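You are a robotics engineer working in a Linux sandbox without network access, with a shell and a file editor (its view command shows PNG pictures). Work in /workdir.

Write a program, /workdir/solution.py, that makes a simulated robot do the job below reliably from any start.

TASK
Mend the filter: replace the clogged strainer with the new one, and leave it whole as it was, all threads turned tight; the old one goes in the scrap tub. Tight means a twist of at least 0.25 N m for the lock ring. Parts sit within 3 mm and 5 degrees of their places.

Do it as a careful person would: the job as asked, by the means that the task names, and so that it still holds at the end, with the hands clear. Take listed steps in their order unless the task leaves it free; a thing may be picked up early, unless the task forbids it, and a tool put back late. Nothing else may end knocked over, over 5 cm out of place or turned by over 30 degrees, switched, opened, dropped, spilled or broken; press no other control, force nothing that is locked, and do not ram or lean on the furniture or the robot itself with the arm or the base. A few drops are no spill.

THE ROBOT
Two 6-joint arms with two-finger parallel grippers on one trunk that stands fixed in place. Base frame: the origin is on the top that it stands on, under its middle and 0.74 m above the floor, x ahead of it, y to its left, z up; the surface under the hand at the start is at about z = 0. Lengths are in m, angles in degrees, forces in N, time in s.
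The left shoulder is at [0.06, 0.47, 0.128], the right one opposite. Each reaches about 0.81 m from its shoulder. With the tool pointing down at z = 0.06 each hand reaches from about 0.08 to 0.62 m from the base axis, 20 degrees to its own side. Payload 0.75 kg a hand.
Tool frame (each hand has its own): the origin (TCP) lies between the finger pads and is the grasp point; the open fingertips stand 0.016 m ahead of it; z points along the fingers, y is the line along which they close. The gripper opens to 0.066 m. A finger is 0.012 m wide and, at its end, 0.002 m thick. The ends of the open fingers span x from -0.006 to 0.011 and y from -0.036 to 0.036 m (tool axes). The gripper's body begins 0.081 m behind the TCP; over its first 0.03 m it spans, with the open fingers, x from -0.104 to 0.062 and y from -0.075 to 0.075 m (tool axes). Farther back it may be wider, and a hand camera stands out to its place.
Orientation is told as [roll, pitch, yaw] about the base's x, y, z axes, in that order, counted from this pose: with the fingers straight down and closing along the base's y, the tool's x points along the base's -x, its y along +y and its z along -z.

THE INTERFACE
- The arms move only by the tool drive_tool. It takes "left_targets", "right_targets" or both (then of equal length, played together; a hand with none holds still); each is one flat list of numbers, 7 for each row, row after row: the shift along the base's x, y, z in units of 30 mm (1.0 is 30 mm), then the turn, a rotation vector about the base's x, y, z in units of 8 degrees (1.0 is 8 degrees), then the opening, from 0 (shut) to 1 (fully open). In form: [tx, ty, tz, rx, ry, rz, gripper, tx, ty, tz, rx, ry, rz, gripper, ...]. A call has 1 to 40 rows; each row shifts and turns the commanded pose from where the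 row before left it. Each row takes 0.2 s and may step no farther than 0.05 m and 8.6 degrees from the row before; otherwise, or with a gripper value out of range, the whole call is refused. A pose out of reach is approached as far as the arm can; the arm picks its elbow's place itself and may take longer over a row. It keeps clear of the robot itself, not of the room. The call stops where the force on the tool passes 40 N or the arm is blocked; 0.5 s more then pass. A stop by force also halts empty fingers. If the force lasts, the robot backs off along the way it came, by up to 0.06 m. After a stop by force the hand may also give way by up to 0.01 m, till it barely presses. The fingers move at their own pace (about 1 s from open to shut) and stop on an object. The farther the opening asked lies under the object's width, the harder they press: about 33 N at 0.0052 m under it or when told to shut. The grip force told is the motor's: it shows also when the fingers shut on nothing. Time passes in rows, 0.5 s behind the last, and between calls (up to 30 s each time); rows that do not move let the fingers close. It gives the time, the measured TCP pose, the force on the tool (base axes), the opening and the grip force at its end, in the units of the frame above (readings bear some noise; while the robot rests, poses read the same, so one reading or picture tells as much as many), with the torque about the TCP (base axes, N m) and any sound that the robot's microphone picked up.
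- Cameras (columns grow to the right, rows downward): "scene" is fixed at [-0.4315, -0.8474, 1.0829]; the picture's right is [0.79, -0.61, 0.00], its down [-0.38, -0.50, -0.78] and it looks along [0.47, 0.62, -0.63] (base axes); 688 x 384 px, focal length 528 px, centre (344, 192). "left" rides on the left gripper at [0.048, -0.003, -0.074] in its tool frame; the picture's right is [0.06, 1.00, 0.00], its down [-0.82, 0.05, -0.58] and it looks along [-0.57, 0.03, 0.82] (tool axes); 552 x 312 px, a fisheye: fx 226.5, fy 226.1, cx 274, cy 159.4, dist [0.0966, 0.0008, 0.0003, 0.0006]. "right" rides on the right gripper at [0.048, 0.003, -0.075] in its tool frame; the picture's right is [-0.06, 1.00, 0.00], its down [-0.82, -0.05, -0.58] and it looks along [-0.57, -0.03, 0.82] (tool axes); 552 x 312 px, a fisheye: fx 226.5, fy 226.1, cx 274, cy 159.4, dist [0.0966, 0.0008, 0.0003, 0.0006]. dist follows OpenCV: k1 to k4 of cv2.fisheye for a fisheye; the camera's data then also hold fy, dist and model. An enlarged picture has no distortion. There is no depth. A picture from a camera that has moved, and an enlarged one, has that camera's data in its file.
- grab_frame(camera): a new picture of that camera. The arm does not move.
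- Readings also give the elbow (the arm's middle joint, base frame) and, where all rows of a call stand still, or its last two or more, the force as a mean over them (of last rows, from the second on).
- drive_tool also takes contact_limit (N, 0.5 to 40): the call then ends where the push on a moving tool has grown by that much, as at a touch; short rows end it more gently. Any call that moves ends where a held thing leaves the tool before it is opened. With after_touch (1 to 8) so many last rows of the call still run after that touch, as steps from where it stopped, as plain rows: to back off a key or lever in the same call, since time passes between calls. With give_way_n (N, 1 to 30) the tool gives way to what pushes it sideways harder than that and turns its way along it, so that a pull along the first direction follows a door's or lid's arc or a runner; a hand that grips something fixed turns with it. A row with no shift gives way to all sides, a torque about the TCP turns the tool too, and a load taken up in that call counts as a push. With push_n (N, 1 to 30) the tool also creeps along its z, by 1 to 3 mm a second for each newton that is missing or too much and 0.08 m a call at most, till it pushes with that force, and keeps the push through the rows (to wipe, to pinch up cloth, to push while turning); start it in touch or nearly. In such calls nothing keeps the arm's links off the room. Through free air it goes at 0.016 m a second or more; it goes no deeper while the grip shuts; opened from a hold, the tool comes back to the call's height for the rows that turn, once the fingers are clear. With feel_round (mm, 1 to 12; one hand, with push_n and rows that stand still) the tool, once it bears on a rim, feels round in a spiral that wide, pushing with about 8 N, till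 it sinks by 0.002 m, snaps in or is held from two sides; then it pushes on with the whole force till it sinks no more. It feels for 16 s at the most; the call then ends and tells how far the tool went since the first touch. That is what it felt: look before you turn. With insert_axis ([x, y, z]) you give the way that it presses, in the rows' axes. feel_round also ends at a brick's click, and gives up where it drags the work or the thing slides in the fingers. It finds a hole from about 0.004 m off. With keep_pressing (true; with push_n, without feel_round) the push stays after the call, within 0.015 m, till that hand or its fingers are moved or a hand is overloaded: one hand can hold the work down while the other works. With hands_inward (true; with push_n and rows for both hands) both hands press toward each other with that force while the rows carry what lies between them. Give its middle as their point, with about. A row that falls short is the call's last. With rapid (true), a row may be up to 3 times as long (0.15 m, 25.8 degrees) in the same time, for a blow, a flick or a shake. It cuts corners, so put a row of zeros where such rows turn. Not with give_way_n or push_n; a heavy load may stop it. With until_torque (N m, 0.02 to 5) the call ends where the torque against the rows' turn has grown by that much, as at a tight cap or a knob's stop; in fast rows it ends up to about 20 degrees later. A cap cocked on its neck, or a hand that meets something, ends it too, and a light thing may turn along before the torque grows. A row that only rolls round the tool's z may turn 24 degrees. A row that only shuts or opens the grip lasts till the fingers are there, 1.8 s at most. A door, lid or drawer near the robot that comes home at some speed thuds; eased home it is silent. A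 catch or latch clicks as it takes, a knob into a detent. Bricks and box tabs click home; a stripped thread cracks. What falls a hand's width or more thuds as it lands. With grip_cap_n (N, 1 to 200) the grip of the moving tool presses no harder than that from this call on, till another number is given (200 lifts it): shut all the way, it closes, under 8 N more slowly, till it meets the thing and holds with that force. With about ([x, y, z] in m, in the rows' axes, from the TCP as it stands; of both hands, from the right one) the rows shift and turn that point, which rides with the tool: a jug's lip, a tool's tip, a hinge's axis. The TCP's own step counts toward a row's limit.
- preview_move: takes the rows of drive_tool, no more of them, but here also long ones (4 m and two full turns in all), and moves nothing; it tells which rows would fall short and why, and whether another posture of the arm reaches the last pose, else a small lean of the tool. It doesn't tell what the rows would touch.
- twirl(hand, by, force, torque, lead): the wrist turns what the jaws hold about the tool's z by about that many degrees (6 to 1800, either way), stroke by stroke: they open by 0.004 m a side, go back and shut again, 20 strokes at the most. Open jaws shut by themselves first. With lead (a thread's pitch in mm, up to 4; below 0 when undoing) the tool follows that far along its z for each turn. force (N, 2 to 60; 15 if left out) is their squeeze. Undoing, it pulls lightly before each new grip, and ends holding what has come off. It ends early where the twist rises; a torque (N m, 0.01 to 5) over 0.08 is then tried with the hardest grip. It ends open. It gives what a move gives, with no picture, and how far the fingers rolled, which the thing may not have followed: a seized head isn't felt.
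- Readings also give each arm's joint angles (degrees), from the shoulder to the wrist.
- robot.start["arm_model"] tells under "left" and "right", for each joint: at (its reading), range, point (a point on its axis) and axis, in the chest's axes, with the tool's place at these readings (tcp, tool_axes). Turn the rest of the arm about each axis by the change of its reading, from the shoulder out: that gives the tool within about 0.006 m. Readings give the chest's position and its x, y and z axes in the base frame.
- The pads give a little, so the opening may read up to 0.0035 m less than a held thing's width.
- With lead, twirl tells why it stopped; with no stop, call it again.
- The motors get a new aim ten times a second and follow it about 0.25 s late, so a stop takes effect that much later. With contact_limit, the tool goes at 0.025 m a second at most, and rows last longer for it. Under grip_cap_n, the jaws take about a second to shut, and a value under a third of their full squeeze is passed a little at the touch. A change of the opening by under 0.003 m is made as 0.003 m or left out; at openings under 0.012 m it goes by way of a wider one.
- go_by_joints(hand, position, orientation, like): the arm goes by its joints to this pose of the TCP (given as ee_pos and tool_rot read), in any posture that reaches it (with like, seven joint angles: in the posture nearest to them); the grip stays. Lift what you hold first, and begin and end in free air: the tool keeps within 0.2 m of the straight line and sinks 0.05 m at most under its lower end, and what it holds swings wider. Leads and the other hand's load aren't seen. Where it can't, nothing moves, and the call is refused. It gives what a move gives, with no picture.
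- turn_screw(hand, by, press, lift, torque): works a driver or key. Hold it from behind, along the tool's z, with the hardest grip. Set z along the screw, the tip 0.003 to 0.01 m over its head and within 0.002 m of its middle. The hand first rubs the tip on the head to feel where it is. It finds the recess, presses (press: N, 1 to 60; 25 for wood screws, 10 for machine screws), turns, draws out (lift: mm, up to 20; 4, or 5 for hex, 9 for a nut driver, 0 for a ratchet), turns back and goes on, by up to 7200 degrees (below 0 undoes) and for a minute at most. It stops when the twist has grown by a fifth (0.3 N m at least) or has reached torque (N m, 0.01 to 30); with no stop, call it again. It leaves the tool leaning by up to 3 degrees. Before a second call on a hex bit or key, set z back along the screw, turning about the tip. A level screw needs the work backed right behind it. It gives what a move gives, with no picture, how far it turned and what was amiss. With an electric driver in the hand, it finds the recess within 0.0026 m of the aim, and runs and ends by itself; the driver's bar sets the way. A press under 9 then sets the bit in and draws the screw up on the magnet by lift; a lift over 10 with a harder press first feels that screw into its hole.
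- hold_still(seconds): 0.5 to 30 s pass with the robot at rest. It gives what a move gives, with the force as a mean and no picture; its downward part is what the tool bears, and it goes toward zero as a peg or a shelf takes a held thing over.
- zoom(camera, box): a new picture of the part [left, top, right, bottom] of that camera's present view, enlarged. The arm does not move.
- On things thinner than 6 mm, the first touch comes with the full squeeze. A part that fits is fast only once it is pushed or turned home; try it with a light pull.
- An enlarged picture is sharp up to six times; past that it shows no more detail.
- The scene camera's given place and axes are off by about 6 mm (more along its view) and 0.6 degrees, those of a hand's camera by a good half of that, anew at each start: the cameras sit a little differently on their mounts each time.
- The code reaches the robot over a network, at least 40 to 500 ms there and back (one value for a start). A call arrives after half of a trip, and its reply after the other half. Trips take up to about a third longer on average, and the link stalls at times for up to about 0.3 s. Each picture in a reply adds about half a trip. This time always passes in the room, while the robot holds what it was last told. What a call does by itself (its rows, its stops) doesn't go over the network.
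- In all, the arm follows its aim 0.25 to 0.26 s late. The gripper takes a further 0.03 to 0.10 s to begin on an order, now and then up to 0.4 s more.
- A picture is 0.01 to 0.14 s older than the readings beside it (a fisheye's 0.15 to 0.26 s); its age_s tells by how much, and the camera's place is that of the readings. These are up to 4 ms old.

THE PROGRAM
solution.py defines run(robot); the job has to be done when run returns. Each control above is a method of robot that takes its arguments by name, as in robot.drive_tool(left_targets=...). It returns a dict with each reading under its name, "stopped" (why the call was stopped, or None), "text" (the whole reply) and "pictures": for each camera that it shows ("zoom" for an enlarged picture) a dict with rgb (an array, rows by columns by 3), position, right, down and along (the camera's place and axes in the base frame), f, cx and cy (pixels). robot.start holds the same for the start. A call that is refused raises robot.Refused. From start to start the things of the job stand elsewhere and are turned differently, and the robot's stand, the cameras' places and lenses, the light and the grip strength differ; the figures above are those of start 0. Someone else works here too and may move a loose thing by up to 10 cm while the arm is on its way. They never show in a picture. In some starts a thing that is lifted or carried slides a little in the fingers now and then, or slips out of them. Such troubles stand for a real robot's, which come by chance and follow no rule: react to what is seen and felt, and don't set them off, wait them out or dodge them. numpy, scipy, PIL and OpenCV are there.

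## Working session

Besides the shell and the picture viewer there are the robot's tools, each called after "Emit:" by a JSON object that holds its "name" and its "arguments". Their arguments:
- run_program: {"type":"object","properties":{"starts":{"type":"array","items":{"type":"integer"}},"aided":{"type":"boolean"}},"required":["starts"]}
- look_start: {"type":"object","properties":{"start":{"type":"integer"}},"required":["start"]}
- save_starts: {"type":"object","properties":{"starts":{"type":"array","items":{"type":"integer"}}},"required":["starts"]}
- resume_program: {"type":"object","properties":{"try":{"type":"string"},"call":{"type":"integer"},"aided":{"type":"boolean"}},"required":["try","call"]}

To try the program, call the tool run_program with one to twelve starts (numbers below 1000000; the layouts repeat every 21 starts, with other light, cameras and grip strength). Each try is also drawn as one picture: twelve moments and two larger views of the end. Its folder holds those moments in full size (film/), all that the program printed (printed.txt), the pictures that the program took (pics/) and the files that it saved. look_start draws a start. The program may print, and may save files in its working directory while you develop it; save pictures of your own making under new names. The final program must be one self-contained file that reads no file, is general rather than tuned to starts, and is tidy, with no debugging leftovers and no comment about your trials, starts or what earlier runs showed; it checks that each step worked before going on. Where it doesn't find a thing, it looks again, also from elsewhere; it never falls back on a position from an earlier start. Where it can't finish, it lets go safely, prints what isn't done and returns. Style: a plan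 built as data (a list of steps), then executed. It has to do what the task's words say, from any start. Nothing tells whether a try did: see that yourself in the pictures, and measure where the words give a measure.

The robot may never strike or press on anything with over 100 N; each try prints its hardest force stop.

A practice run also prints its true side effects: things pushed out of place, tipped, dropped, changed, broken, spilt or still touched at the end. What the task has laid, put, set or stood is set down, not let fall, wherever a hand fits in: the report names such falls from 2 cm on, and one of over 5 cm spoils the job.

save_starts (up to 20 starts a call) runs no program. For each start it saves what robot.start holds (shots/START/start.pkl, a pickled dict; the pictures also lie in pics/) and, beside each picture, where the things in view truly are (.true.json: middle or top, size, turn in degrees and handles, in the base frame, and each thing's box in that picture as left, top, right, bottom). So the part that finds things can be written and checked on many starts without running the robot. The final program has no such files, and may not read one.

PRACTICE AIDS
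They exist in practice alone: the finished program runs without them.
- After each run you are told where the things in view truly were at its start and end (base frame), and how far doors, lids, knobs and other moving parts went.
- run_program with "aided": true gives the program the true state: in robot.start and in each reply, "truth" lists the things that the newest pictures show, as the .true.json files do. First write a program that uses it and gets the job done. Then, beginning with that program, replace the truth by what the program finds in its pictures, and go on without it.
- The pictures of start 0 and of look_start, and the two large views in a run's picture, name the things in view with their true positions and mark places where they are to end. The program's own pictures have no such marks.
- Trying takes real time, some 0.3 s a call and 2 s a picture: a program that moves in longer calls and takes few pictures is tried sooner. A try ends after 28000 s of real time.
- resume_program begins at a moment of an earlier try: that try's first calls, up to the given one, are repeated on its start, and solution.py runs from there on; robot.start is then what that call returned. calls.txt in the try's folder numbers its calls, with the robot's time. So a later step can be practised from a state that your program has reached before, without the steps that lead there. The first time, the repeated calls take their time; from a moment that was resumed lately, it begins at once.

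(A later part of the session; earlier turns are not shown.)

```bash
cd /workdir && cat src/6job.py
```

```text
# ------------------------------------------------------------------------------------- the job

PAD = np.array([2.7, 0, 8]) * MM
STANDOFF, HOVER, RELEASE, PLAY = 55 * MM, 12 * MM, 2 * MM, 18 * MM
SPINS = [frame(turn=UP * angle * DEG) for angle in range(0, 360, 15)]
IN_HAND, SLID = doubt(2, 0.4, 2, 1, 3), doubt(3, 0.3, 5, 0.7, 6)
SETTLED, SHIFTED = doubt(1.5, 1.5, 3, 1.5, 1.5), doubt(6, 6, 4, 3, 3, 3)
LID_HEIGHT = 116.2 * MM
RING_TIGHT, RING_FREE, RING_HANGING = 101.8 * MM, 110.8 * MM, -14.1 * MM
RISE_PER_RADIAN = 3 * MM / (2 * np.pi)
TWIST = 0.45
TRIES = 5

# How a part is held: its width there, the height at which the pads lie, the squeeze in N.
Grip = namedtuple("Grip", "width height force")
# Where a part goes: the holder, the part's possible poses in the holder's frame, how far it
# must rise to come free, and by how much its middle may be off.
Seat = namedtuple("Seat", "holder poses depth slack")


def flat(span, height=0.0):
    return [frame(UP * height, UP * angle * DEG) for angle in range(0, span, 6)]


def on_side(span, height, dip=0.0):
    return [pose @ frame(turn=(0, 90 * DEG + dip, 0)) for pose in flat(span, height)]


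def furnish(cell):
    """Tell the cell what things there are, how they fit together and how to search for them."""
    standing, loose = doubt(25, 25), doubt(0.8, 0.8, 1, 0.7, 0.7)
    cell.add("trunk", [TRUNK])
    cell.add("canister", [CANISTER], search=Search(
        [(KNOB, LID_HEIGHT, ["red"]), (CANISTER, 0, ["black", "hole"])], [np.eye(4)], standing))
    cell.add("valves", [VALVES], "canister")
    cell.add("board", [PLATE], search=Search(
        [(PLATE, 0, ["slate", "black", "bore", "hole"])], flat(90), doubt(25, 25, 0, 0, 0, 6), 4))
    cell.add("wide socket", [WIDE_SOCKET], "board", (60, 60, 0))
    cell.add("narrow socket", [NARROW_SOCKET], "board", (60, -60, 0))
    cell.add("stub", [STUB], "board", (-55, 55, 0))
    cell.add("tub", [TUB_FLOOR, *TUB_WALLS], search=Search(
        [(TUB_MOUTH, 0, ["yellow"])], flat(180), doubt(25, 25, 0, 0, 0, 6)))
    strainer_rests = [frame(UP * 6 * MM)] + on_side(180, 19 * MM)
    cell.add("new strainer", [NEW_STRAINER], search=Search(
        [(NEW_STRAINER, 0, ["white", "mesh", "grey"])], strainer_rests, doubt(25, 25, 4)))
    cell.add("old strainer", [OLD_STRAINER], "canister", (0, 0, 12), loose, Search(
        [(OLD_STRAINER, 0, ["dirt"])], strainer_rests, doubt(25, 25, 4)))
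    cell.add("sheath", [SHEATH], "canister", (0, 0, 40), loose, Search(
        [(SHEATH, 0, ["black", "hole"])], on_side(360, 11 * MM, -4 * DEG), standing))
    cell.add("lid", [LID], "canister", (0, 0, 116.2), doubt(0.2, 0.2, 0.2), Search(
        [(KNOB, 0, ["red"])], on_side(360, 28 * MM), standing))
    cell.add("ring", [RING], "lid", (0, 0, -14.4), doubt(0.2, 0.2, 0.5))
    cell.add("magnet", [KNOB, ROD], "lid", spread=doubt(0, 0, 0.3))
    cell.unseen = {cell.things["trunk"], cell.things["valves"]}


def grasp_pose(height, lean):
    """The tool in a part's frame, its pads at this height of the part's axis."""
    return tool_pose(UP * height, 0.0, lean * DEG) @ frame(-PAD)


def backed(tool, way=STANDOFF):
    return tool @ frame(-UP * way)


def end_for_end(part):
    return frame(UP * part.box[:, 2].max(), (0, np.pi, 0))


GRIPS = {
    "lid": Grip(43 * MM, 31 * MM, 25),
    "sheath": Grip(24 * MM, 107 * MM, 20),
    "old strainer": Grip(36.7 * MM, 115 * MM, 20),
    "new strainer": Grip(36.7 * MM, 115 * MM, 20),
}
LEANS = {25: 0.0, 35: 0.3, 15: 0.3, 5: 1.0, 75: 1.0, 85: 1.2, 65: 1.5, 50: 2.0}  # with their costs
TUB_POSES = [frame(UP * 23 * MM, UP * angle) @ frame(turn=(0, 90 * DEG, 0)) @ frame(-UP * 66 * MM)
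             for angle in (0, np.pi)]
BOARD_POSES = [frame((x * MM, y * MM, 9 * MM)) for x, y in product((-65, -10), (-65, -10))]
SEATS = {
    ("lid", "canister"): Seat("canister", [frame(UP * LID_HEIGHT)], 100 * MM, 3 * MM),
    ("sheath", "canister"): Seat("canister", [frame(UP * 40 * MM)], 92 * MM, 3 * MM),
    ("old strainer", "canister"): Seat("canister", [frame(UP * 12 * MM)], 104 * MM, 3 * MM),
    ("new strainer", "canister"): Seat("canister", [frame(UP * 12 * MM)], 104 * MM, 3 * MM),
    ("lid", "narrow socket"): Seat("narrow socket", [frame(UP * 75.2 * MM)], 45 * MM, 10 * MM),
    ("sheath", "wide socket"): Seat("wide socket", [frame(UP * 9 * MM)], 45 * MM, 10 * MM),
    ("old strainer", "tub"): Seat("tub", TUB_POSES, 50 * MM, 50 * MM),
    ("new strainer", "board"): Seat("board", BOARD_POSES, 20 * MM, 15 * MM),
}


class Job:
    """The actions that the plan is made of; each one looks before it acts and checks afterwards."""

    def __init__(self, robot):
        self.cell = Cell(robot)
        furnish(self.cell)
        self.belief, self.things = self.cell.belief, self.cell.things
        self.left, self.right = self.cell.arms.values()
        self.canister, self.lid, self.ring = (self.things[name] for name in ("canister", "lid", "ring"))
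        self.seats = {self.things[name]: SEATS[name, "canister"] for name in ("lid", "sheath", "old strainer")}
        self.ways_out, self.dropped = {}, set()

    # Knowing where things are

    def calibrate(self, side):
        """Learn from the picture of its own fingers how a hand's camera sits."""
        arm = self.cell.arms[side]
        for place in LOOKOUTS[side]:
            self.cell.travel(arm, lookout(*place))
            if self.cell.match(arm, self.cell.picture(arm), arm.fingers, PLAIN, 8) > PLAIN:
                return
        raise Trouble(f"the {side} camera does not show its own fingers")

    def survey(self, side, *names):
        """Find the things that stand free, where they were or else anywhere."""
        arm = self.cell.arms[side]
        for thing in map(self.things.get, names):
            if thing.parent is None:
                self.cell.travel(arm, lookout(*LOOKOUTS[side][0]))
                if thing in self.cell.missing or not self.cell.look(arm, thing, good=SURE):
                    self.cell.find(arm, thing)
        self.withdraw(side)

    def expect(self, arm, thing):
        """Look at a thing close by, and at what it stands on."""
        heads = dict.fromkeys([thing.lineage()[-1], thing])
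        if not self.cell.look(arm, *heads, around=[thing]):
            for head in heads:
                self.belief.loosen(head.name, SHIFTED)
            if not self.cell.look(arm, *heads, good=(LIKELY + SURE) / 2, around=[thing]):
                raise Trouble(f"the {thing.name} is not where it was")

    def seat_in(self, part, seat, pose):
        spread = SETTLED if upright(pose) else LYING / 2
        part.put(pose, spread, self.things[seat.holder], part.box[:, 2].mean())
        self.seats[part] = seat
        if part is self.lid and seat.holder == "canister":
            self.ring.put(frame(UP * (RING_FREE - LID_HEIGHT)), doubt(0.5, 0.5, 2), part)

    def sits(self, part, seat):
        off = length(self.belief.value(part.name)[:3])
        return self.seats.get(part) is seat and off < seat.slack

    def retrace(self, part):
        """Look for a part that has left the fingers: in its seats first, then everywhere."""
        self.cell.missing.discard(part)
        for (name, holder), seat in SEATS.items():
            if name == part.name and holder != "board":
                arm = self.right if "socket" in holder else self.left
                self.seat_in(part, seat, seat.poses[0])
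                self.cell.travel(arm, lookout(*LOOKOUTS[arm.side][0]))
                if self.cell.look(arm, part, good=SURE):
                    return
        self.seats[part] = None
        self.cell.find(self.left if part.name == "old strainer" else self.right, part)

    # Choosing how to hold

    def station(self, arm, grasp, poses, depth, opening, part, holder=None):
        """The cost and the pose of the handiest way round to have a held part at one of the poses."""
        options = []
        for pose, spin in product(poses, SPINS):
            tool = pose @ spin @ grasp
            stops = [backed(tool), tool, moved(tool, UP * depth)]
            options.append((max(arm.awkwardness(stop) for stop in stops), pose @ spin, stops))
        hand, load = hand_cloud(opening), carry(inverse(part.pose()), self.cell.outlines(part))
        own = self.cell.family(part)
        fitting = self.cell.family(holder) if holder is self.canister else holder.lineage() if holder else []
        around_hand, around_load = self.cell.obstacles(arm, own), self.cell.obstacles(arm, own + fitting)
        best = np.inf, None
        for cost, pose, (off, on, up) in sorted(options, key=lambda option: option[0]):
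            if cost >= best[0]:
                break
            hands = np.vstack([carry(tool, hand) for tool in (off, backed(on, STANDOFF / 2), on, up)])
            gaps = clearances(hands, around_hand)
            if holder:
                loads = np.vstack([carry(pose, load) + UP * rise for rise in (0, depth / 2, depth)])
                gaps = np.r_[gaps, clearances(loads, around_load)[1:]]
            cost += (((ROOM - gaps) / (10 * MM)) ** 2).sum() if gaps.min() > 0.5 * MM else np.inf
            best = min(best, (cost, pose), key=lambda option: option[0])
        return best

    def seat_station(self, arm, grasp, part, seat):
        holder = self.things[seat.holder]
        poses = [moved(holder.pose() @ pose, UP * RELEASE) for pose in seat.poses]
        return self.station(arm, grasp, poses, seat.depth + HOVER, GRIPS[part.name].width + PLAY, part, holder)

    def depth_of(self, part):
        """How far a part must rise from where it is to be free."""
        seat = self.seats.get(part)
        return seat.depth + HOVER if seat else 50 * MM

    def choose_grasp(self, arm, part, seat):
        """The tool in the part's frame that suits best both where the part is and where it goes.

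        A strainer may be taken by either end; the second pose is that in the part's frame once
        the held end counts as its top.
        """
        grip, best = GRIPS[part.name], (np.inf, None, None)
        ends = [np.eye(4)] + [end_for_end(part)] * ("strainer" in part.name and not upright(part.pose()))
        for lean, cost in LEANS.items():
            grasp = grasp_pose(grip.height, lean)
            if cost < best[0]:
                cost += self.seat_station(arm, grasp, part, seat)[0]
            for end in ends if cost < best[0] else ():
                more, pose = self.station(arm, grasp, [part.pose() @ end], self.depth_of(part),
                                          grip.width + PLAY, part)
                if cost + more < best[0]:
                    best = cost + more, inverse(part.pose()) @ pose @ grasp, grasp
        if best[1] is None:
            raise Trouble(f"no way to hold the {part.name}")
        return best[1:]

    # Taking hold

    def reach(self, arm, thing, grasp, opening):
        """Bring the open fingers round a thing, to a pose in its frame."""
        def tool_at(way):
            return backed(thing.pose() @ grasp, way)

        self.cell.travel(arm, tool_at(STANDOFF))
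        arm.set_fingers(opening)
        for _ in range(3):
            self.expect(arm, thing)
            if length(gap(arm.pose(), tool_at(STANDOFF))[:3]) < 5 * MM:
                break
            self.cell.travel(arm, tool_at(STANDOFF), speed=0.015)
        self.ways_out[arm] = arm.pose()
        for way in (25 * MM, 0.0):
            arm.go(tool_at(way), speed=0.015)
            self.expect(arm, thing)
            arm.settle(tool_at(way), PAD, within=1 * MM, tries=3)
        state(arm, "reached", tool_at(0))

    def grips(self, arm, width):
        return -4 * MM < arm.opening - width < 2.5 * MM

    def clasp(self, arm, width, force):
        if arm.set_fingers(0.0, grip_cap_n=force):
            arm.set_fingers(0.0)
        if not self.grips(arm, width):
            raise Trouble(f"the {arm.side} fingers did not close on a width of {width / MM:.0f} mm")

    def leave(self, arm):
        """Go back out the way the hand came in."""
        if arm in self.ways_out:
            arm.go(self.ways_out[arm], speed=0.015, free=not self.cell.family(arm))
            del self.ways_out[arm]

    def let_go(self, arm, opening):
        arm.set_fingers(opening)
        self.ways_out[arm] = backed(arm.pose())
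        self.leave(arm)

    def take(self, arm, part, seat):
        """Pick a part up and lift it clear."""
        grip, depth, origin = GRIPS[part.name], self.depth_of(part), part.parent
        in_part, in_turned_part = self.choose_grasp(arm, part, seat)
        self.reach(arm, part, in_part, grip.width + PLAY)
        self.clasp(arm, grip.width, grip.force)
        held = inverse(arm.pose()) @ part.pose() @ in_part @ inverse(in_turned_part)
        pinch, axis = carry(held, UP * grip.height), held[:3, 2]
        held = moved(held, pinch * (0, -1, 0), swing(axis, unit(axis * (1, 0, 1))), about=pinch)
        part.put(held, IN_HAND, arm, grip.height)
        start, self.seats[part] = arm.pose(), None
        self.ways_out[arm] = moved(start, UP * depth)
        arm.go(moved(start, UP * 35 * MM), speed=0.008, free=False)
        if part is self.lid:
            self.ring.put(frame(UP * RING_HANGING), doubt(0.3, 0.3, 0.5), part)
            if origin is self.canister and self.came_along(arm):
                arm.go(start, speed=0.005, free=False)
                self.seat_in(part, SEATS["lid", "canister"], frame(UP * LID_HEIGHT))
                self.let_go(arm, grip.width + PLAY)
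                raise Trouble("the lock ring is still on its thread")
        self.leave(arm)

    def came_along(self, arm):
        """Whether the canister hangs from the ring of the lifted lid."""
        view, family = self.cell.picture(arm, self.cell.outlines(self.canister)), self.cell.family(self.canister)
        self.belief.loosen("canister", SHIFTED / 3)
        rise = self.ring.point()[2] - RING_FREE
        self.canister.nudge(rise)
        hanging = self.cell.match(arm, view, family, np.inf)
        self.canister.nudge(-rise)
        return hanging > max(LIKELY, self.cell.match(arm, view, family, np.inf))

    # Setting down

    def watch(self, arm, part, holder, slide):
        """Measure a held part and what it goes into; whether the part shows."""
        if not self.grips(arm, GRIPS[part.name].width):
            raise Trouble(f"the {part.name} has left the fingers")
        view, head = self.cell.picture(arm, self.cell.outlines(part, holder)), holder.lineage()[-1]
        self.belief.loosen(part.name, slide)
        self.belief.loosen(head.name, NUDGE)
        return [self.cell.match(arm, view, self.cell.family(thing), LIKELY, 6) > LIKELY for thing in (part, head)]

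    def set_down(self, arm, part, seat):
        holder = self.things[seat.holder]
        pose = self.seat_station(arm, inverse(part.pose()) @ arm.pose(), part, seat)[1]
        if pose is None:
            raise Trouble(f"no way to bring the {part.name} to the {holder.name}")
        seated = inverse(holder.pose()) @ moved(pose, -UP * RELEASE)
        tip = UP * carry(inverse(part.pose()), self.cell.outlines(part))[:, 2].min()

        def tool_at(rise):
            return moved(holder.pose() @ seated, UP * rise) @ inverse(part.pose()) @ arm.pose()

        def miss(rise):
            return part.point(tip[2]) - carry(holder.pose() @ seated, tip) - UP * rise

        def correct(rise, tries):
            arm.settle(tool_at(rise), carry(inverse(arm.pose()) @ part.pose(), tip), 1 * MM, tries)

        self.cell.travel(arm, tool_at(seat.depth + HOVER + 5 * MM))
        for slide in (SLID, SLID / 3, SLID / 3, SLID / 3, SLID / 3):
            if not all(self.watch(arm, part, holder, slide)):
                raise Trouble(f"the {part.name} is not seen over the {holder.name}")
            rise = seat.depth + 6 * MM
            state(arm, f"hover {(miss(rise) / MM).round(1)}"); relative(part, holder)
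            if length(miss(rise) * (1, 1, 0.5)) < 1.8 * MM:
                break
            if length(miss(rise)) > 5 * MM:
                arm.go(tool_at(rise), speed=0.01)
            correct(rise, 3)
        self.ways_out[arm] = moved(arm.pose(), UP * 6 * MM)
        for rise in (seat.depth - 7 * MM, 45 * MM, 20 * MM, 8 * MM, RELEASE):
            if rise < seat.depth - 6 * MM:
                arm.go(tool_at(rise), speed=0.01, free=False)
                self.watch(arm, part, holder, SLID / 4)
                state(arm, f"rise {rise / MM:.0f} {(miss(rise) / MM).round(1)}")
                correct(rise, 1)
                if miss(rise)[2] > 4 * MM:
                    raise Trouble(f"the {part.name} does not go down into the {holder.name}")
        self.seat_in(part, seat, seated)
        self.let_go(arm, GRIPS[part.name].width + PLAY)

    def move(self, side, name, holder):
        """Bring a part to its seat in the holder and see that it sits there."""
        arm, part, seat = self.cell.arms[side], self.things[name], SEATS[name, holder]
        if self.sits(part, seat):
            return
        if part.parent is not arm:
            self.take(arm, part, seat)
        self.set_down(arm, part, seat)
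        self.expect(arm, part)
        if not self.sits(part, seat):
            raise Trouble(f"the {name} does not sit right in the {holder}")

    def withdraw(self, side):
        self.cell.travel(self.cell.arms[side], lookout(*RESTS[side]))

    # The lock ring

    def ring_height(self):
        return (inverse(self.canister.pose()) @ self.ring.pose())[2, 3]

    def over_ring(self, facing):
        return tool_pose(self.canister.point(self.ring_height() + 22 * MM), facing)

    def set_hands(self):
        """One hand holds the canister, the other straddles the ring; returns its span of facings."""
        grasp = grasp_pose(83 * MM, 85) @ frame(UP * 2 * MM)
        pose = self.station(self.right, grasp, [self.canister.pose()], 0.0, FULL_OPENING, self.canister)[1]
        if pose is None:
            raise Trouble("no room to hold the canister")
        self.reach(self.right, self.canister, inverse(self.canister.pose()) @ pose @ grasp, FULL_OPENING)
        self.clasp(self.right, 57.6 * MM, 200)
        low = heading(-self.right.pose()[:3, 2]) + 48 * DEG
        high = min(low + 140 * DEG, self.left.bearing(self.canister.point()) + 155 * DEG)
        self.reach(self.left, self.canister, inverse(self.canister.pose()) @ self.over_ring(low), FULL_OPENING)
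        return low, high

    def clear_hands(self):
        self.let_go(self.left, FULL_OPENING)
        self.let_go(self.right, FULL_OPENING)

    def stroke(self, start, end, speed, **options):
        """Grip the ring facing one way, turn it to face another and let go; returns any stop."""
        arm = self.left
        arm.go(self.over_ring(start))
        self.expect(arm, self.canister)
        arm.settle(self.over_ring(start), within=1 * MM, tries=2)
        self.clasp(arm, 58.7 * MM, 200)
        state(arm, f"gripped, ring {self.ring_height() / MM:.1f}", self.over_ring(start))
        gripped = arm.pose()
        goal = moved(gripped, UP * RISE_PER_RADIAN * (end - start)) @ frame(turn=-UP * (end - start))
        stop = arm.drive(arm.route([goal], speed), free=False, **options)
        turned = gap(gripped, arm.pose())[5]
        state(arm, f"turned {turned / DEG:.0f}", goal)
        self.ring.nudge(min(RISE_PER_RADIAN * turned, RING_FREE - self.ring_height()))
        self.belief.loosen("ring", doubt(0, 0, 1))
        arm.set_fingers(FULL_OPENING)
        return stop

    def undo_ring(self):
        if self.lid.parent is not self.canister:
            return
        low, high = self.set_hands()
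        owed = (RING_FREE + 1.8 * MM - self.ring_height()) / RISE_PER_RADIAN
        for _ in range(int(6 * 2 * np.pi / (high - low))):
            self.left.check(self.stroke(low, high, 0.03))
            owed -= high - low
            if owed < 0 and self.ring_height() > RING_FREE - 1 * MM:
                self.clear_hands()
                return
        raise Trouble("the lock ring does not come undone")

    def tighten_ring(self):
        low, high = self.set_hands()
        for _ in range(int(6 * 2 * np.pi / (high - low))):
            near = self.ring_height() < RING_TIGHT + 2.5 * MM
            if self.stroke(high, low, 0.006 if near else 0.02, until_torque=TWIST):
                self.clear_hands()
                return
        raise Trouble("the lock ring does not get tight")

    # When something went wrong

    def free(self, arm):
        """Bring a hand out of the work; it keeps a part that it still holds."""
        arm.call("hold_still", seconds=1)
        for part in self.cell.family(arm)[:1]:
            if not self.grips(arm, GRIPS[part.name].width):
                self.dropped.add(part)
                self.cell.missing.add(part)
                part.put(part.pose(), LYING)
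        if not self.cell.family(arm):
            arm.set_fingers(max(arm.opening + PLAY, 45 * MM))
        self.leave(arm)
        self.withdraw(arm.side)

    def recover(self):
        self.free(self.left)
        self.free(self.right)
        self.survey("left", "canister", "tub")
        self.survey("right", "board", *["new strainer"] * (self.things["new strainer"] not in self.dropped))
        for part in list(self.dropped):
            self.retrace(part)
            self.dropped.discard(part)
            self.withdraw("left")


Step = namedtuple("Step", "title actions")

PLAN = [
    Step("find the things", [
        (Job.calibrate, "right"), (Job.survey, "right", "board", "new strainer"),
        (Job.calibrate, "left"), (Job.survey, "left", "canister", "tub")]),
    Step("undo the ring and take off the lid with the magnet", [
        (Job.undo_ring,), (Job.withdraw, "left"), (Job.move, "right", "lid", "narrow socket")]),
    Step("take out the sheath", [(Job.move, "right", "sheath", "wide socket")]),
    Step("lay the clogged strainer in the tub", [
        (Job.move, "left", "old strainer", "tub"), (Job.withdraw, "left")]),
    Step("put the new strainer in", [(Job.move, "right", "new strainer", "canister")]),
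    Step("put the sheath back", [(Job.move, "right", "sheath", "canister")]),
    Step("put the lid back with the magnet", [(Job.move, "right", "lid", "canister")]),
    Step("tighten the ring", [(Job.tighten_ring,)]),
    Step("clear the hands", [(Job.withdraw, "left"), (Job.withdraw, "right")]),
]


def attempt(job, step):
    """Whether the step worked, at once or after clearing the hands and looking again."""
    for tried in range(TRIES):
        try:
            if tried:
                job.recover()
            for action, *arguments in step.actions:
                action(job, *arguments)
            return True
        except (Trouble, job.cell.robot.Refused) as trouble:
            print(f"Trying to {step.title}: {trouble}")
    return False


def run(robot):
    job = Job(robot)
    for index, step in enumerate(PLAN):
        if not attempt(job, step):
            print("Not done:", "; ".join(step.title for step in PLAN[index:]))
            return
    print("The filter is mended.")
```

```bash
cd /workdir && cat src/4arm.py src/5cell.py
```

```text
# ---------------------------------------------------------------------------------------- arms

JOINTS = [0, 1, 3, 4, 5, 6]
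FULL_OPENING = 0.066
SERVO_SAG = np.array([0, 0.15, 0.11, 0.1, 0.15, 0]) * DEG
SERVO_PLAY = np.array([0.25, 0.45, 0.42, 0.08, 0.08, 0.25]) * DEG


def eased(steps):
    """Shares of a way, slow at both ends and no more than 1 / steps apart on average."""
    shares = np.linspace(0, 1, int(1.25 * steps) + 2)[1:]
    return shares - 0.4 * np.sin(2 * np.pi * shares) / (2 * np.pi)


class Finger:
    """A finger as the hand's camera sees it."""

    def __init__(self, arm, side):
        self.arm, self.side, self.solids = arm, side, FINGERS[side]

    def pose(self, mean=None):
        return self.arm.pose(mean) @ frame((0, self.side * self.arm.opening / 2, 0))

    def unknowns(self):
        return self.arm.unknowns()


class Arm:
    """An arm's kinematics, the errors of its readings, and moves that allow for soft joints."""

    def __init__(self, robot, belief, side):
        self.robot, self.belief, self.side = robot, belief, side
        model, chest = robot.start["arm_model"][side], np.array(robot.start["chest position"])
        self.home = np.array(model["at"])[JOINTS] * DEG
        self.limits = np.array(model["range"])[JOINTS] * DEG
        self.pivots = np.array(model["point"])[JOINTS] + chest
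        self.axes = unit(np.array(model["axis"])[JOINTS])
        self.rest = frame(model["tcp"] + chest,
                          Rotation.from_matrix(np.array(model["tool_axes"]).T).as_rotvec())
        self.shoulder = self.pivots[1]
        tool, axes, pivots = self.chain(np.zeros(6))
        self.upper_arm, self.forearm = pivots[2] - pivots[1], length(pivots[4] - pivots[2])
        self.wrist, self.sense = length(tool[:3, 3] - pivots[4]), np.sign(axes[0, 2])
        belief.reset(side + " joints", np.array([1.2, 1.2, 1.5, 2.5, 2.5, 2.5]) * DEG)
        belief.reset(side + " give", np.array([0, 0.1, 0.15, 0, 0.5, 0]) * DEG)
        belief.reset(side + " slack", doubt(0.5, 0.5, 0.5, 0.3, 0.3, 0.3))
        belief.reset(side + " mount", doubt(2.3, 2.3, 4.2, 0.3, 0.3, 0.3))
        self.fingers = [Finger(self, 1), Finger(self, -1)]
        self.told, self.known = None, {}
        self.read(robot.start)
        self.lens = View(robot.start["pictures"][side])
        self.mount = inverse(self.told) @ self.lens.told
        self.grip, self.play = 1.0, SERVO_PLAY.copy()
        self.resync()

    # Kinematics

    def chain(self, angles):
        """The tool's pose and the joints' axes and pivots at these angles."""
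        link, axes, pivots = np.eye(4), np.zeros((6, 3)), np.zeros((6, 3))
        for i, angle in enumerate(angles - self.home):
            axes[i], pivots[i] = link[:3, :3] @ self.axes[i], carry(link, self.pivots[i])
            joint = frame(turn=self.axes[i] * angle)
            joint[:3, 3] = self.pivots[i] - joint[:3, :3] @ self.pivots[i]
            link = link @ joint
        return link @ self.rest, axes, pivots

    def solve(self, pose, angles):
        """The joint angles for a pose, nearest to the given ones, and whether they reach it."""
        for _ in range(30):
            tool, axes, pivots = self.chain(angles)
            error = gap(tool, pose)
            if np.abs(error).max() < 2e-5:
                break
            jacobian = np.vstack([np.cross(axes, tool[:3, 3] - pivots).T, axes.T])
            step = np.linalg.solve(jacobian.T @ jacobian + 1e-5 * np.eye(6), jacobian.T @ error)
            angles = np.clip(angles + step * min(1, 0.4 / np.abs(step).max()), *self.limits.T)
        return angles, np.abs(error).max() < 5e-4

    def posture(self, pose):
        """The joint angles for a pose with the elbow up and the forearm rolled least, or None."""
        wrist = carry(pose, -UP * self.wrist) - self.shoulder
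        upper, fore, span = length(self.upper_arm), self.forearm, length(wrist)
        if not 0.12 < span < upper + fore - 0.006:
            return None
        slope = np.arctan2(length(wrist[:2]), wrist[2])
        first = slope - np.arccos((span ** 2 + upper ** 2 - fore ** 2) / (2 * span * upper))
        second = slope + np.arccos((span ** 2 + fore ** 2 - upper ** 2) / (2 * span * fore))
        first -= np.arctan2(self.upper_arm[0], self.upper_arm[2])
        left = inverse(frame(turn=UP * heading(wrist)) @ frame(turn=(0, second, 0))) @ pose
        roll = wrapped(2 * heading(left[:3, 2])) / 2
        left = frame(turn=-UP * roll) @ left
        angles = np.array([heading(wrist), first, second - first, roll,
                           np.arctan2(left[0, 2], left[2, 2]), np.arctan2(left[1, 0], left[1, 1])])
        angles[[0, 3, 5]] *= self.sense
        free = (angles > self.limits[:, 0] + 8 * DEG) & (angles < self.limits[:, 1] - 8 * DEG)
        return angles if free.all() else None

    def awkwardness(self, pose):
        """A cost for a pose that twists the wrist or lies near a stretched or singular posture."""
        angles = self.posture(pose)
        if angles is None:
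            return np.inf
        _, _, elbow, roll, pitch, spin = angles / DEG
        outreach = length((carry(pose, -UP * self.wrist) - self.shoulder)[:2])
        return ((roll / 40) ** 2 + (spin / 90) ** 2 + max(0, (55 - elbow) / 12) ** 2
                + max(0, (15 - abs(pitch)) / 10) ** 2 + max(0, (0.16 - outreach) / 0.03) ** 2)

    def load(self, angles):
        """The torque of the arm's own weight on each joint."""
        tool, axes, pivots = self.chain(angles)
        masses = [(2, 0.8, pivots[1] + pivots[2]), (3, 0.8, pivots[2] + pivots[4]),
                  (6, 1.1, pivots[4] + tool[:3, 3])]
        return sum((np.arange(6) < joints) * (np.cross(ends / 2 - pivots, -9.81 * mass * UP) * axes).sum(1)
                   for joints, mass, ends in masses)

    def stretch(self, start, end):
        """The length of a move between two postures, turns counted as ways."""
        shift = length(self.chain(end)[0][:3, 3] - self.chain(start)[0][:3, 3])
        return max(shift, np.abs(end - start).max() / (220 * DEG))

    def bearing(self, point):
        return heading(point - self.shoulder)

    # Where the hand truly is

    def read(self, reply):
        before = self.told
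        turn = Rotation.from_euler("xyz", reply[self.side + "_tool_rot"], degrees=True)
        self.told = frame(reply[self.side + "_ee_pos"], turn.as_rotvec()) @ TOOL_DOWN
        self.angles = self.solve(self.told, np.array(reply[self.side + "_joint angles"])[JOINTS] * DEG)[0]
        self.weight, self.known = self.load(self.angles), {}
        self.opening = reply[self.side + "_opening"]
        self.force = np.array(reply.get(self.side + "_mean force", reply[self.side + "_force"]))
        self.torque = np.array(reply[self.side + "_ft_torque"])
        if before is not None:
            way = length(gap(before, self.told) * [1, 1, 1, 0.15, 0.15, 0.15])
            self.belief.fade(self.side + " slack", np.exp(-way / 0.1))

    def misreading(self, weight, mean=None):
        value = self.belief.value
        return value(self.side + " joints", mean) + value(self.side + " give", mean) * weight

    def pose(self, mean=None):
        error = self.misreading(self.weight, mean)
        key = error.tobytes()
            self.known[key] = self.chain(self.angles + error)[0]
        return self.known[key] @ self.belief.offset(self.side + " slack", mean)

    def lineage(self):
        return [self]

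    def unknowns(self):
        return [self.side + name for name in (" joints", " give", " slack")]

    def camera(self, mean=None):
        return self.pose(mean) @ self.mount @ self.belief.offset(self.side + " mount", mean)

    def camera_unknowns(self):
        return self.unknowns() + [self.side + " mount"]

    def readings_for(self, pose, angles):
        """The joint readings at which the hand truly has this pose, and whether it can."""
        error = self.misreading(self.load(angles))
        true, reached = self.solve(pose @ inverse(self.belief.offset(self.side + " slack")), angles + error)
        return true - self.misreading(self.load(true - error)), reached

    # Moves

    def resync(self):
        """Take the motors' aim to be where it just holds the arm."""
        self.strain, self.drift = np.zeros(6), np.zeros(6)
        self.aim = self.chain(self.angles - SERVO_SAG * self.weight)[0]

    def call(self, control, **arguments):
        reply = getattr(self.robot, control)(**arguments)
        self.read(reply)
        return reply

    def check(self, stop):
        if stop:
            raise Trouble(f"the {self.side} arm was stopped: {stop}")

    def drive(self, waypoints, free=True, grip=None, rest=1, **options):
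        """Lead the joints through readings, each pulled through its friction; returns the stop."""
        self.grip = self.grip if grip is None else grip
        rows, before = [], self.angles
        for angles in waypoints:
            self.strain = np.clip(self.strain + 12 * (angles - before), -self.play, self.play)
            centre, before = angles + self.strain, angles
            aim = self.chain(centre - SERVO_SAG * self.load(angles) - self.drift)[0]
            step = gap(self.aim, aim)
            parts = int(max(length(step[:3]) / 0.048, length(step[3:]) / (8.4 * DEG))) + 1
            rows += [[*step[:3] / 0.03 / parts, *step[3:] / (8 * DEG) / parts, self.grip]] * parts
            self.aim = aim
        rows += [[0] * 6 + [self.grip]] * rest
        for first in range(0, len(rows), 40):
            targets = [float(value) for row in rows[first:first + 40] for value in row]
            reply = self.call("drive_tool", **{self.side + "_targets": targets}, **options)
            if reply["stopped"]:
                self.resync()
                return reply["stopped"]
        if waypoints:
            strain = centre - self.angles
            self.strain = np.clip(strain, -self.play, self.play)
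            if free:
                self.drift = self.drift + self.strain - strain
        return None

    def line(self, start, end, angles, speed):
        """Joint readings along a straight line, eased at both ends; the wrist rolls the way it can."""
        shift, tip = end[:3, 3] - start[:3, 3], swing(start[:3, 2], end[:3, 2])
        roll = heading((inverse(moved(start, turn=tip)) @ end)[:3, 0])
        for roll in (roll, roll - np.sign(roll) * 2 * np.pi):
            waypoints = [angles]
            for share in eased(max(length(shift), np.hypot(length(tip), roll) / (220 * DEG)) / speed):
                pose = moved(start, share * shift, share * tip) @ frame(turn=UP * share * roll)
                readings, reached = self.readings_for(pose, waypoints[-1])
                if not reached:
                    break
                waypoints.append(readings)
            else:
                return waypoints[1:]
        raise Trouble(f"the {self.side} arm cannot reach there")

    def route(self, poses, speed=0.03):
        waypoints = [self.angles]
        for start, end in zip([self.pose(), *poses], poses):
            waypoints += self.line(start, end, waypoints[-1], speed)
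        return waypoints[1:]

    def go(self, *poses, speed=0.03, **options):
        self.check(self.drive(self.route(poses, speed), **options))

    def settle(self, pose, tip=(0, 0, 0), within=0.6 * MM, tries=6):
        """Nudge the joints till a point that rides on the hand is where the pose has it."""
        for _ in range(tries):
            miss = length(carry(pose, tip) - carry(self.pose(), tip))
            if miss < within and length(gap(self.pose(), pose)[3:]) < 0.6 * DEG:
                return
            before = self.angles
            wanted = self.readings_for(pose, before)[0] - before
            wanted[np.abs(wanted) < np.array([0.04, 0.04, 0.05, 0.08, 0.08, 0.3]) * DEG] = 0
            turning = (wanted != 0) & (np.sign(wanted) * self.strain < 0.5 * self.play)
            self.strain = np.where(wanted != 0, np.sign(wanted) * self.play, self.strain)
            self.check(self.drive([before + wanted * 0.5, before + wanted]))
            short = (wanted - (self.angles - before)) * np.sign(wanted)
            stuck = (wanted != 0) & (np.abs(self.angles - before) < 0.25 * np.abs(wanted))
            more = np.clip(0.35 * short * turning + 0.15 * SERVO_PLAY * stuck, -0.3 * self.play, 0.4 * self.play)
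            more = np.clip(self.play + more, 0.3 * SERVO_PLAY, 4 * SERVO_PLAY) - self.play
            self.play = self.play + more
            self.strain, self.drift = (x + more * np.sign(wanted) for x in (self.strain, self.drift))

    def set_fingers(self, opening, **options):
        return self.drive([], grip=min(1.0, opening / FULL_OPENING), **options)



# ------------------------------------------------------------------------------- the workplace

BETWEEN_FINGERS = [150, 20, 400, 160]
LOOKOUTS = {
    "left": [(0.20, 0.21, -65, -15), (0.15, 0.28, -70, -15), (0.22, 0.09, -65, 0),
             (0.10, 0.17, -85, -15), (0.32, 0.20, -45, 0), (0.20, 0.30, 0, -15)],
    "right": [(0.25, -0.25, 55, -15), (0.14, -0.27, 70, -15), (0.27, -0.14, 55, 0),
              (0.10, -0.17, 85, -15), (0.37, -0.28, 35, 0), (0.32, -0.40, 15, -15)],
}
RESTS = {"left": (0.20, 0.37, -45, -15), "right": (0.27, -0.37, 40, -15)}
FIELD = 110 * MM
RAISE = np.array([0, 1, 0, 0, 0, 0]) * DEG
ROOM = 25 * MM
NUDGE = doubt(0.7, 0.7, 0.7, 0.4, 0.4, 0.4)
LYING = doubt(5, 25, 25, 8, 3)

# How to search for a thing: (solid, its height, its paints) for each sign of it, the poses it
# may rest in, their spread when upright, and in how many turns it looks alike.
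Search = namedtuple("Search", "signs rests spread turns", defaults=[1])


def lookout(x, y, facing, lean):
    return tool_pose((x, y, 0.3), facing * DEG, lean * DEG)


class Cell:
    """Both arms and all that is known of the things around them."""

    def __init__(self, robot):
        self.robot, self.belief = robot, Belief()
        self.arms = {side: Arm(robot, self.belief, side) for side in ("left", "right")}
        self.things, self.searches, self.missing, self.unseen = {}, {}, set(), set()

    def add(self, name, solids, parent=None, place=(0, 0, 0), spread=doubt(0), search=None):
        thing = self.things[name] = Thing(self.belief, name, solids)
        thing.put(frame(np.array(place) * MM), spread, self.things.get(parent))
        if search:
            self.searches[thing] = search
            if not parent:
                self.missing.add(thing)
        return thing

    def other(self, arm):
        return next(other for other in self.arms.values() if other is not arm)

    def present(self):
        return [thing for thing in self.things.values() if not self.missing & set(thing.lineage())]

    def family(self, head):
        """The thing or hand's riders, after the thing itself."""
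        riders = [thing for thing in self.present() if head in thing.lineage()[1:]]
        return [head] * isinstance(head, Thing) + riders

    # Looking

    def picture(self, arm, points=None):
        """An enlarged picture of the hand's camera, round the points or between the fingers."""
        box = BETWEEN_FINGERS
        if points is not None:
            seen = carry(inverse(arm.camera()), points)
            middle = unit(unit(seen).mean(0)) * np.median(length(seen))
            field = [middle + FIELD / 2 * level(angle) for angle in np.arange(4) * 90 * DEG]
            pixels = arm.lens.pixels(np.vstack([seen, field]))
            low = np.clip(pixels.min(0) - 8, 0, arm.lens.size - 40)
            box = [int(x) for x in (*low, *np.clip(pixels.max(0) + 8, low + 40, arm.lens.size))]
        return View(self.robot.zoom(camera=arm.side, box=box)["pictures"]["zoom"])

    def outlines(self, *heads):
        return np.vstack([carry(thing.pose(), thing.cloud) for head in heads
                          for thing in self.family(head) if thing not in self.unseen])

    def match(self, arm, view, things, good, tries=3):
        """How well the view shows the things; above `good`, what is known of them is updated."""
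        things = [thing for thing in things if thing not in self.unseen]
        others = self.present() + arm.fingers + self.other(arm).fingers
        others = [thing for thing in others if thing not in things and thing not in self.unseen]
        return fit(self.belief, view, arm, things, others, good, tries)

    def look(self, arm, *heads, good=LIKELY, around=()):
        """Whether one new picture shows each of these things about where it is thought to be."""
        view, seen = self.picture(arm, self.outlines(*around or heads)), []
        for head in heads:
            self.belief.loosen(head.name, NUDGE)
            seen.append(self.match(arm, view, self.family(head), good) > good)
        return all(seen)

    def spot(self, arm, thing):
        """Search the hand's present view for a thing."""
        view = View(self.robot.grab_frame(camera=arm.side)["pictures"][arm.side])
        camera, search = arm.camera(), self.searches[thing]
        near = [(solid, inverse(camera) @ own.pose())
                for own in arm.fingers + self.family(arm) for solid in own.solids]
        self.missing.discard(thing)
        for solid, height, paints in search.signs:
            rests = [rest @ frame(UP * height) for rest in search.rests]
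            for pose in guesses(view, camera, painted_share(view, near, paints), solid, rests)[:4]:
                before = self.belief.mean.copy(), self.belief.cov.copy()
                if self.confirm(arm, thing, pose @ frame(-UP * height)):
                    return True
                self.belief.mean, self.belief.cov = before
        self.missing.add(thing)
        return False

    def confirm(self, arm, thing, pose):
        """Whether a close picture shows the thing near this pose; its riders tell how it is turned."""
        search, riders = self.searches[thing], self.family(thing)[1:]
        thing.put(pose, search.spread if upright(pose) else LYING, pivot=thing.box[:, 2].mean())
        points = self.outlines(thing)
        view = self.picture(arm, np.vstack([points + 12 * MM, points - 12 * MM]))
        if search.turns > 1:
            if self.match(arm, view, [thing], SURE) < SURE:
                return False
            merits = []
            for _ in range(search.turns):
                merits.append(self.match(arm, view, riders, np.inf, 0))
                thing.nudge(spin=2 * np.pi / search.turns)
            thing.nudge(spin=2 * np.pi / search.turns * np.argmax(merits))
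            if max(merits) < sorted(merits)[-2] + 0.08:
                return False
        return self.match(arm, view, [thing] + riders, SURE) > SURE

    def find(self, arm, thing):
        """Search from where the hand is, then from one lookout after another."""
        if self.spot(arm, thing):
            return
        for searcher in (arm, self.other(arm)):
            for place in LOOKOUTS[searcher.side]:
                self.travel(searcher, lookout(*place))
                if self.spot(searcher, thing):
                    return
            self.travel(searcher, lookout(*RESTS[searcher.side]))
        raise Trouble(f"the {thing.name} is nowhere to be seen")

    # Keeping clear

    def obstacles(self, arm, spared=()):
        """The solids of each thing in a hand's way, with the base frame in that thing's frame."""
        other = self.other(arm)
        things = [thing for thing in self.present() + other.fingers
                  if thing not in spared and thing not in self.family(arm)]
        return [(thing.solids, inverse(thing.pose())) for thing in things] + [(HAND, inverse(other.pose()))]

    def load_cloud(self, arm):
        held = self.family(arm)
        return carry(inverse(arm.pose()), self.outlines(held[0])) if held else np.zeros((0, 3))

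    def travel(self, arm, pose, speed=0.03):
        """Go to a pose joint by joint, raising the arm on the way as far as things require."""
        goal = arm.posture(pose)
        if goal is None:
            raise Trouble(f"the {arm.side} arm cannot reach there")
        start = arm.angles + arm.misreading(arm.weight)
        cloud = np.vstack([hand_cloud(arm.opening), self.load_cloud(arm)])
        obstacles, plans = self.obstacles(arm), []
        for rises in sorted(product((0, 7, 14, 26), repeat=2), key=sum):
            corners = [start, start - RAISE * rises[0], goal - RAISE * rises[1], goal]
            path = [first + share * (last - first) for first, last in zip(corners, corners[1:])
                    for share in eased(arm.stretch(first, last) / speed) if (first != last).any()]
            gaps = np.array([clearances(carry(arm.chain(angles)[0], cloud), obstacles)
                             for angles in [start] + path])
            wanted = np.minimum(gaps[[0, -1]].min(0), ROOM)
            squeeze = (wanted - gaps.min(0)).max()
            cost = ((ROOM - gaps).clip(0) ** 2).sum() * 1e4 + (squeeze > 3 * MM) * 1e4 * squeeze
            plans.append((cost + 0.1 * sum(rises), (gaps.min(0) < np.minimum(wanted - 3 * MM, 0)).any(), path))
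            if min(plans, key=lambda plan: plan[0])[0] < 0.1 * sum(rises) + 0.7:
                break
        _, blocked, path = min(plans, key=lambda plan: plan[0])
        if blocked:
            raise Trouble(f"the {arm.side} hand has no free way")
        path = [angles - arm.misreading(arm.load(angles)) for angles in path]
        arm.check(arm.drive(path))


def hand_cloud(opening):
    fingers = [solid.cloud + (0, side * opening / 2, 0) for side in FINGERS for solid in FINGERS[side]]
    return np.vstack([solid.cloud for solid in HAND] + fingers)


def clearances(points, obstacles):
    """The least distance from the points to the table and to each obstacle, up to ROOM."""
    gaps = [min(ROOM, points[:, 2].min())]
    for solids, base in obstacles:
        own, least = carry(base, points), ROOM
        for solid in solids:
            near = own[((own > solid.box.min(0) - ROOM) & (own < solid.box.max(0) + ROOM)).all(1)]
            least = solid.distance(near).min(initial=least)
        gaps.append(least)
    return np.array(gaps)
```

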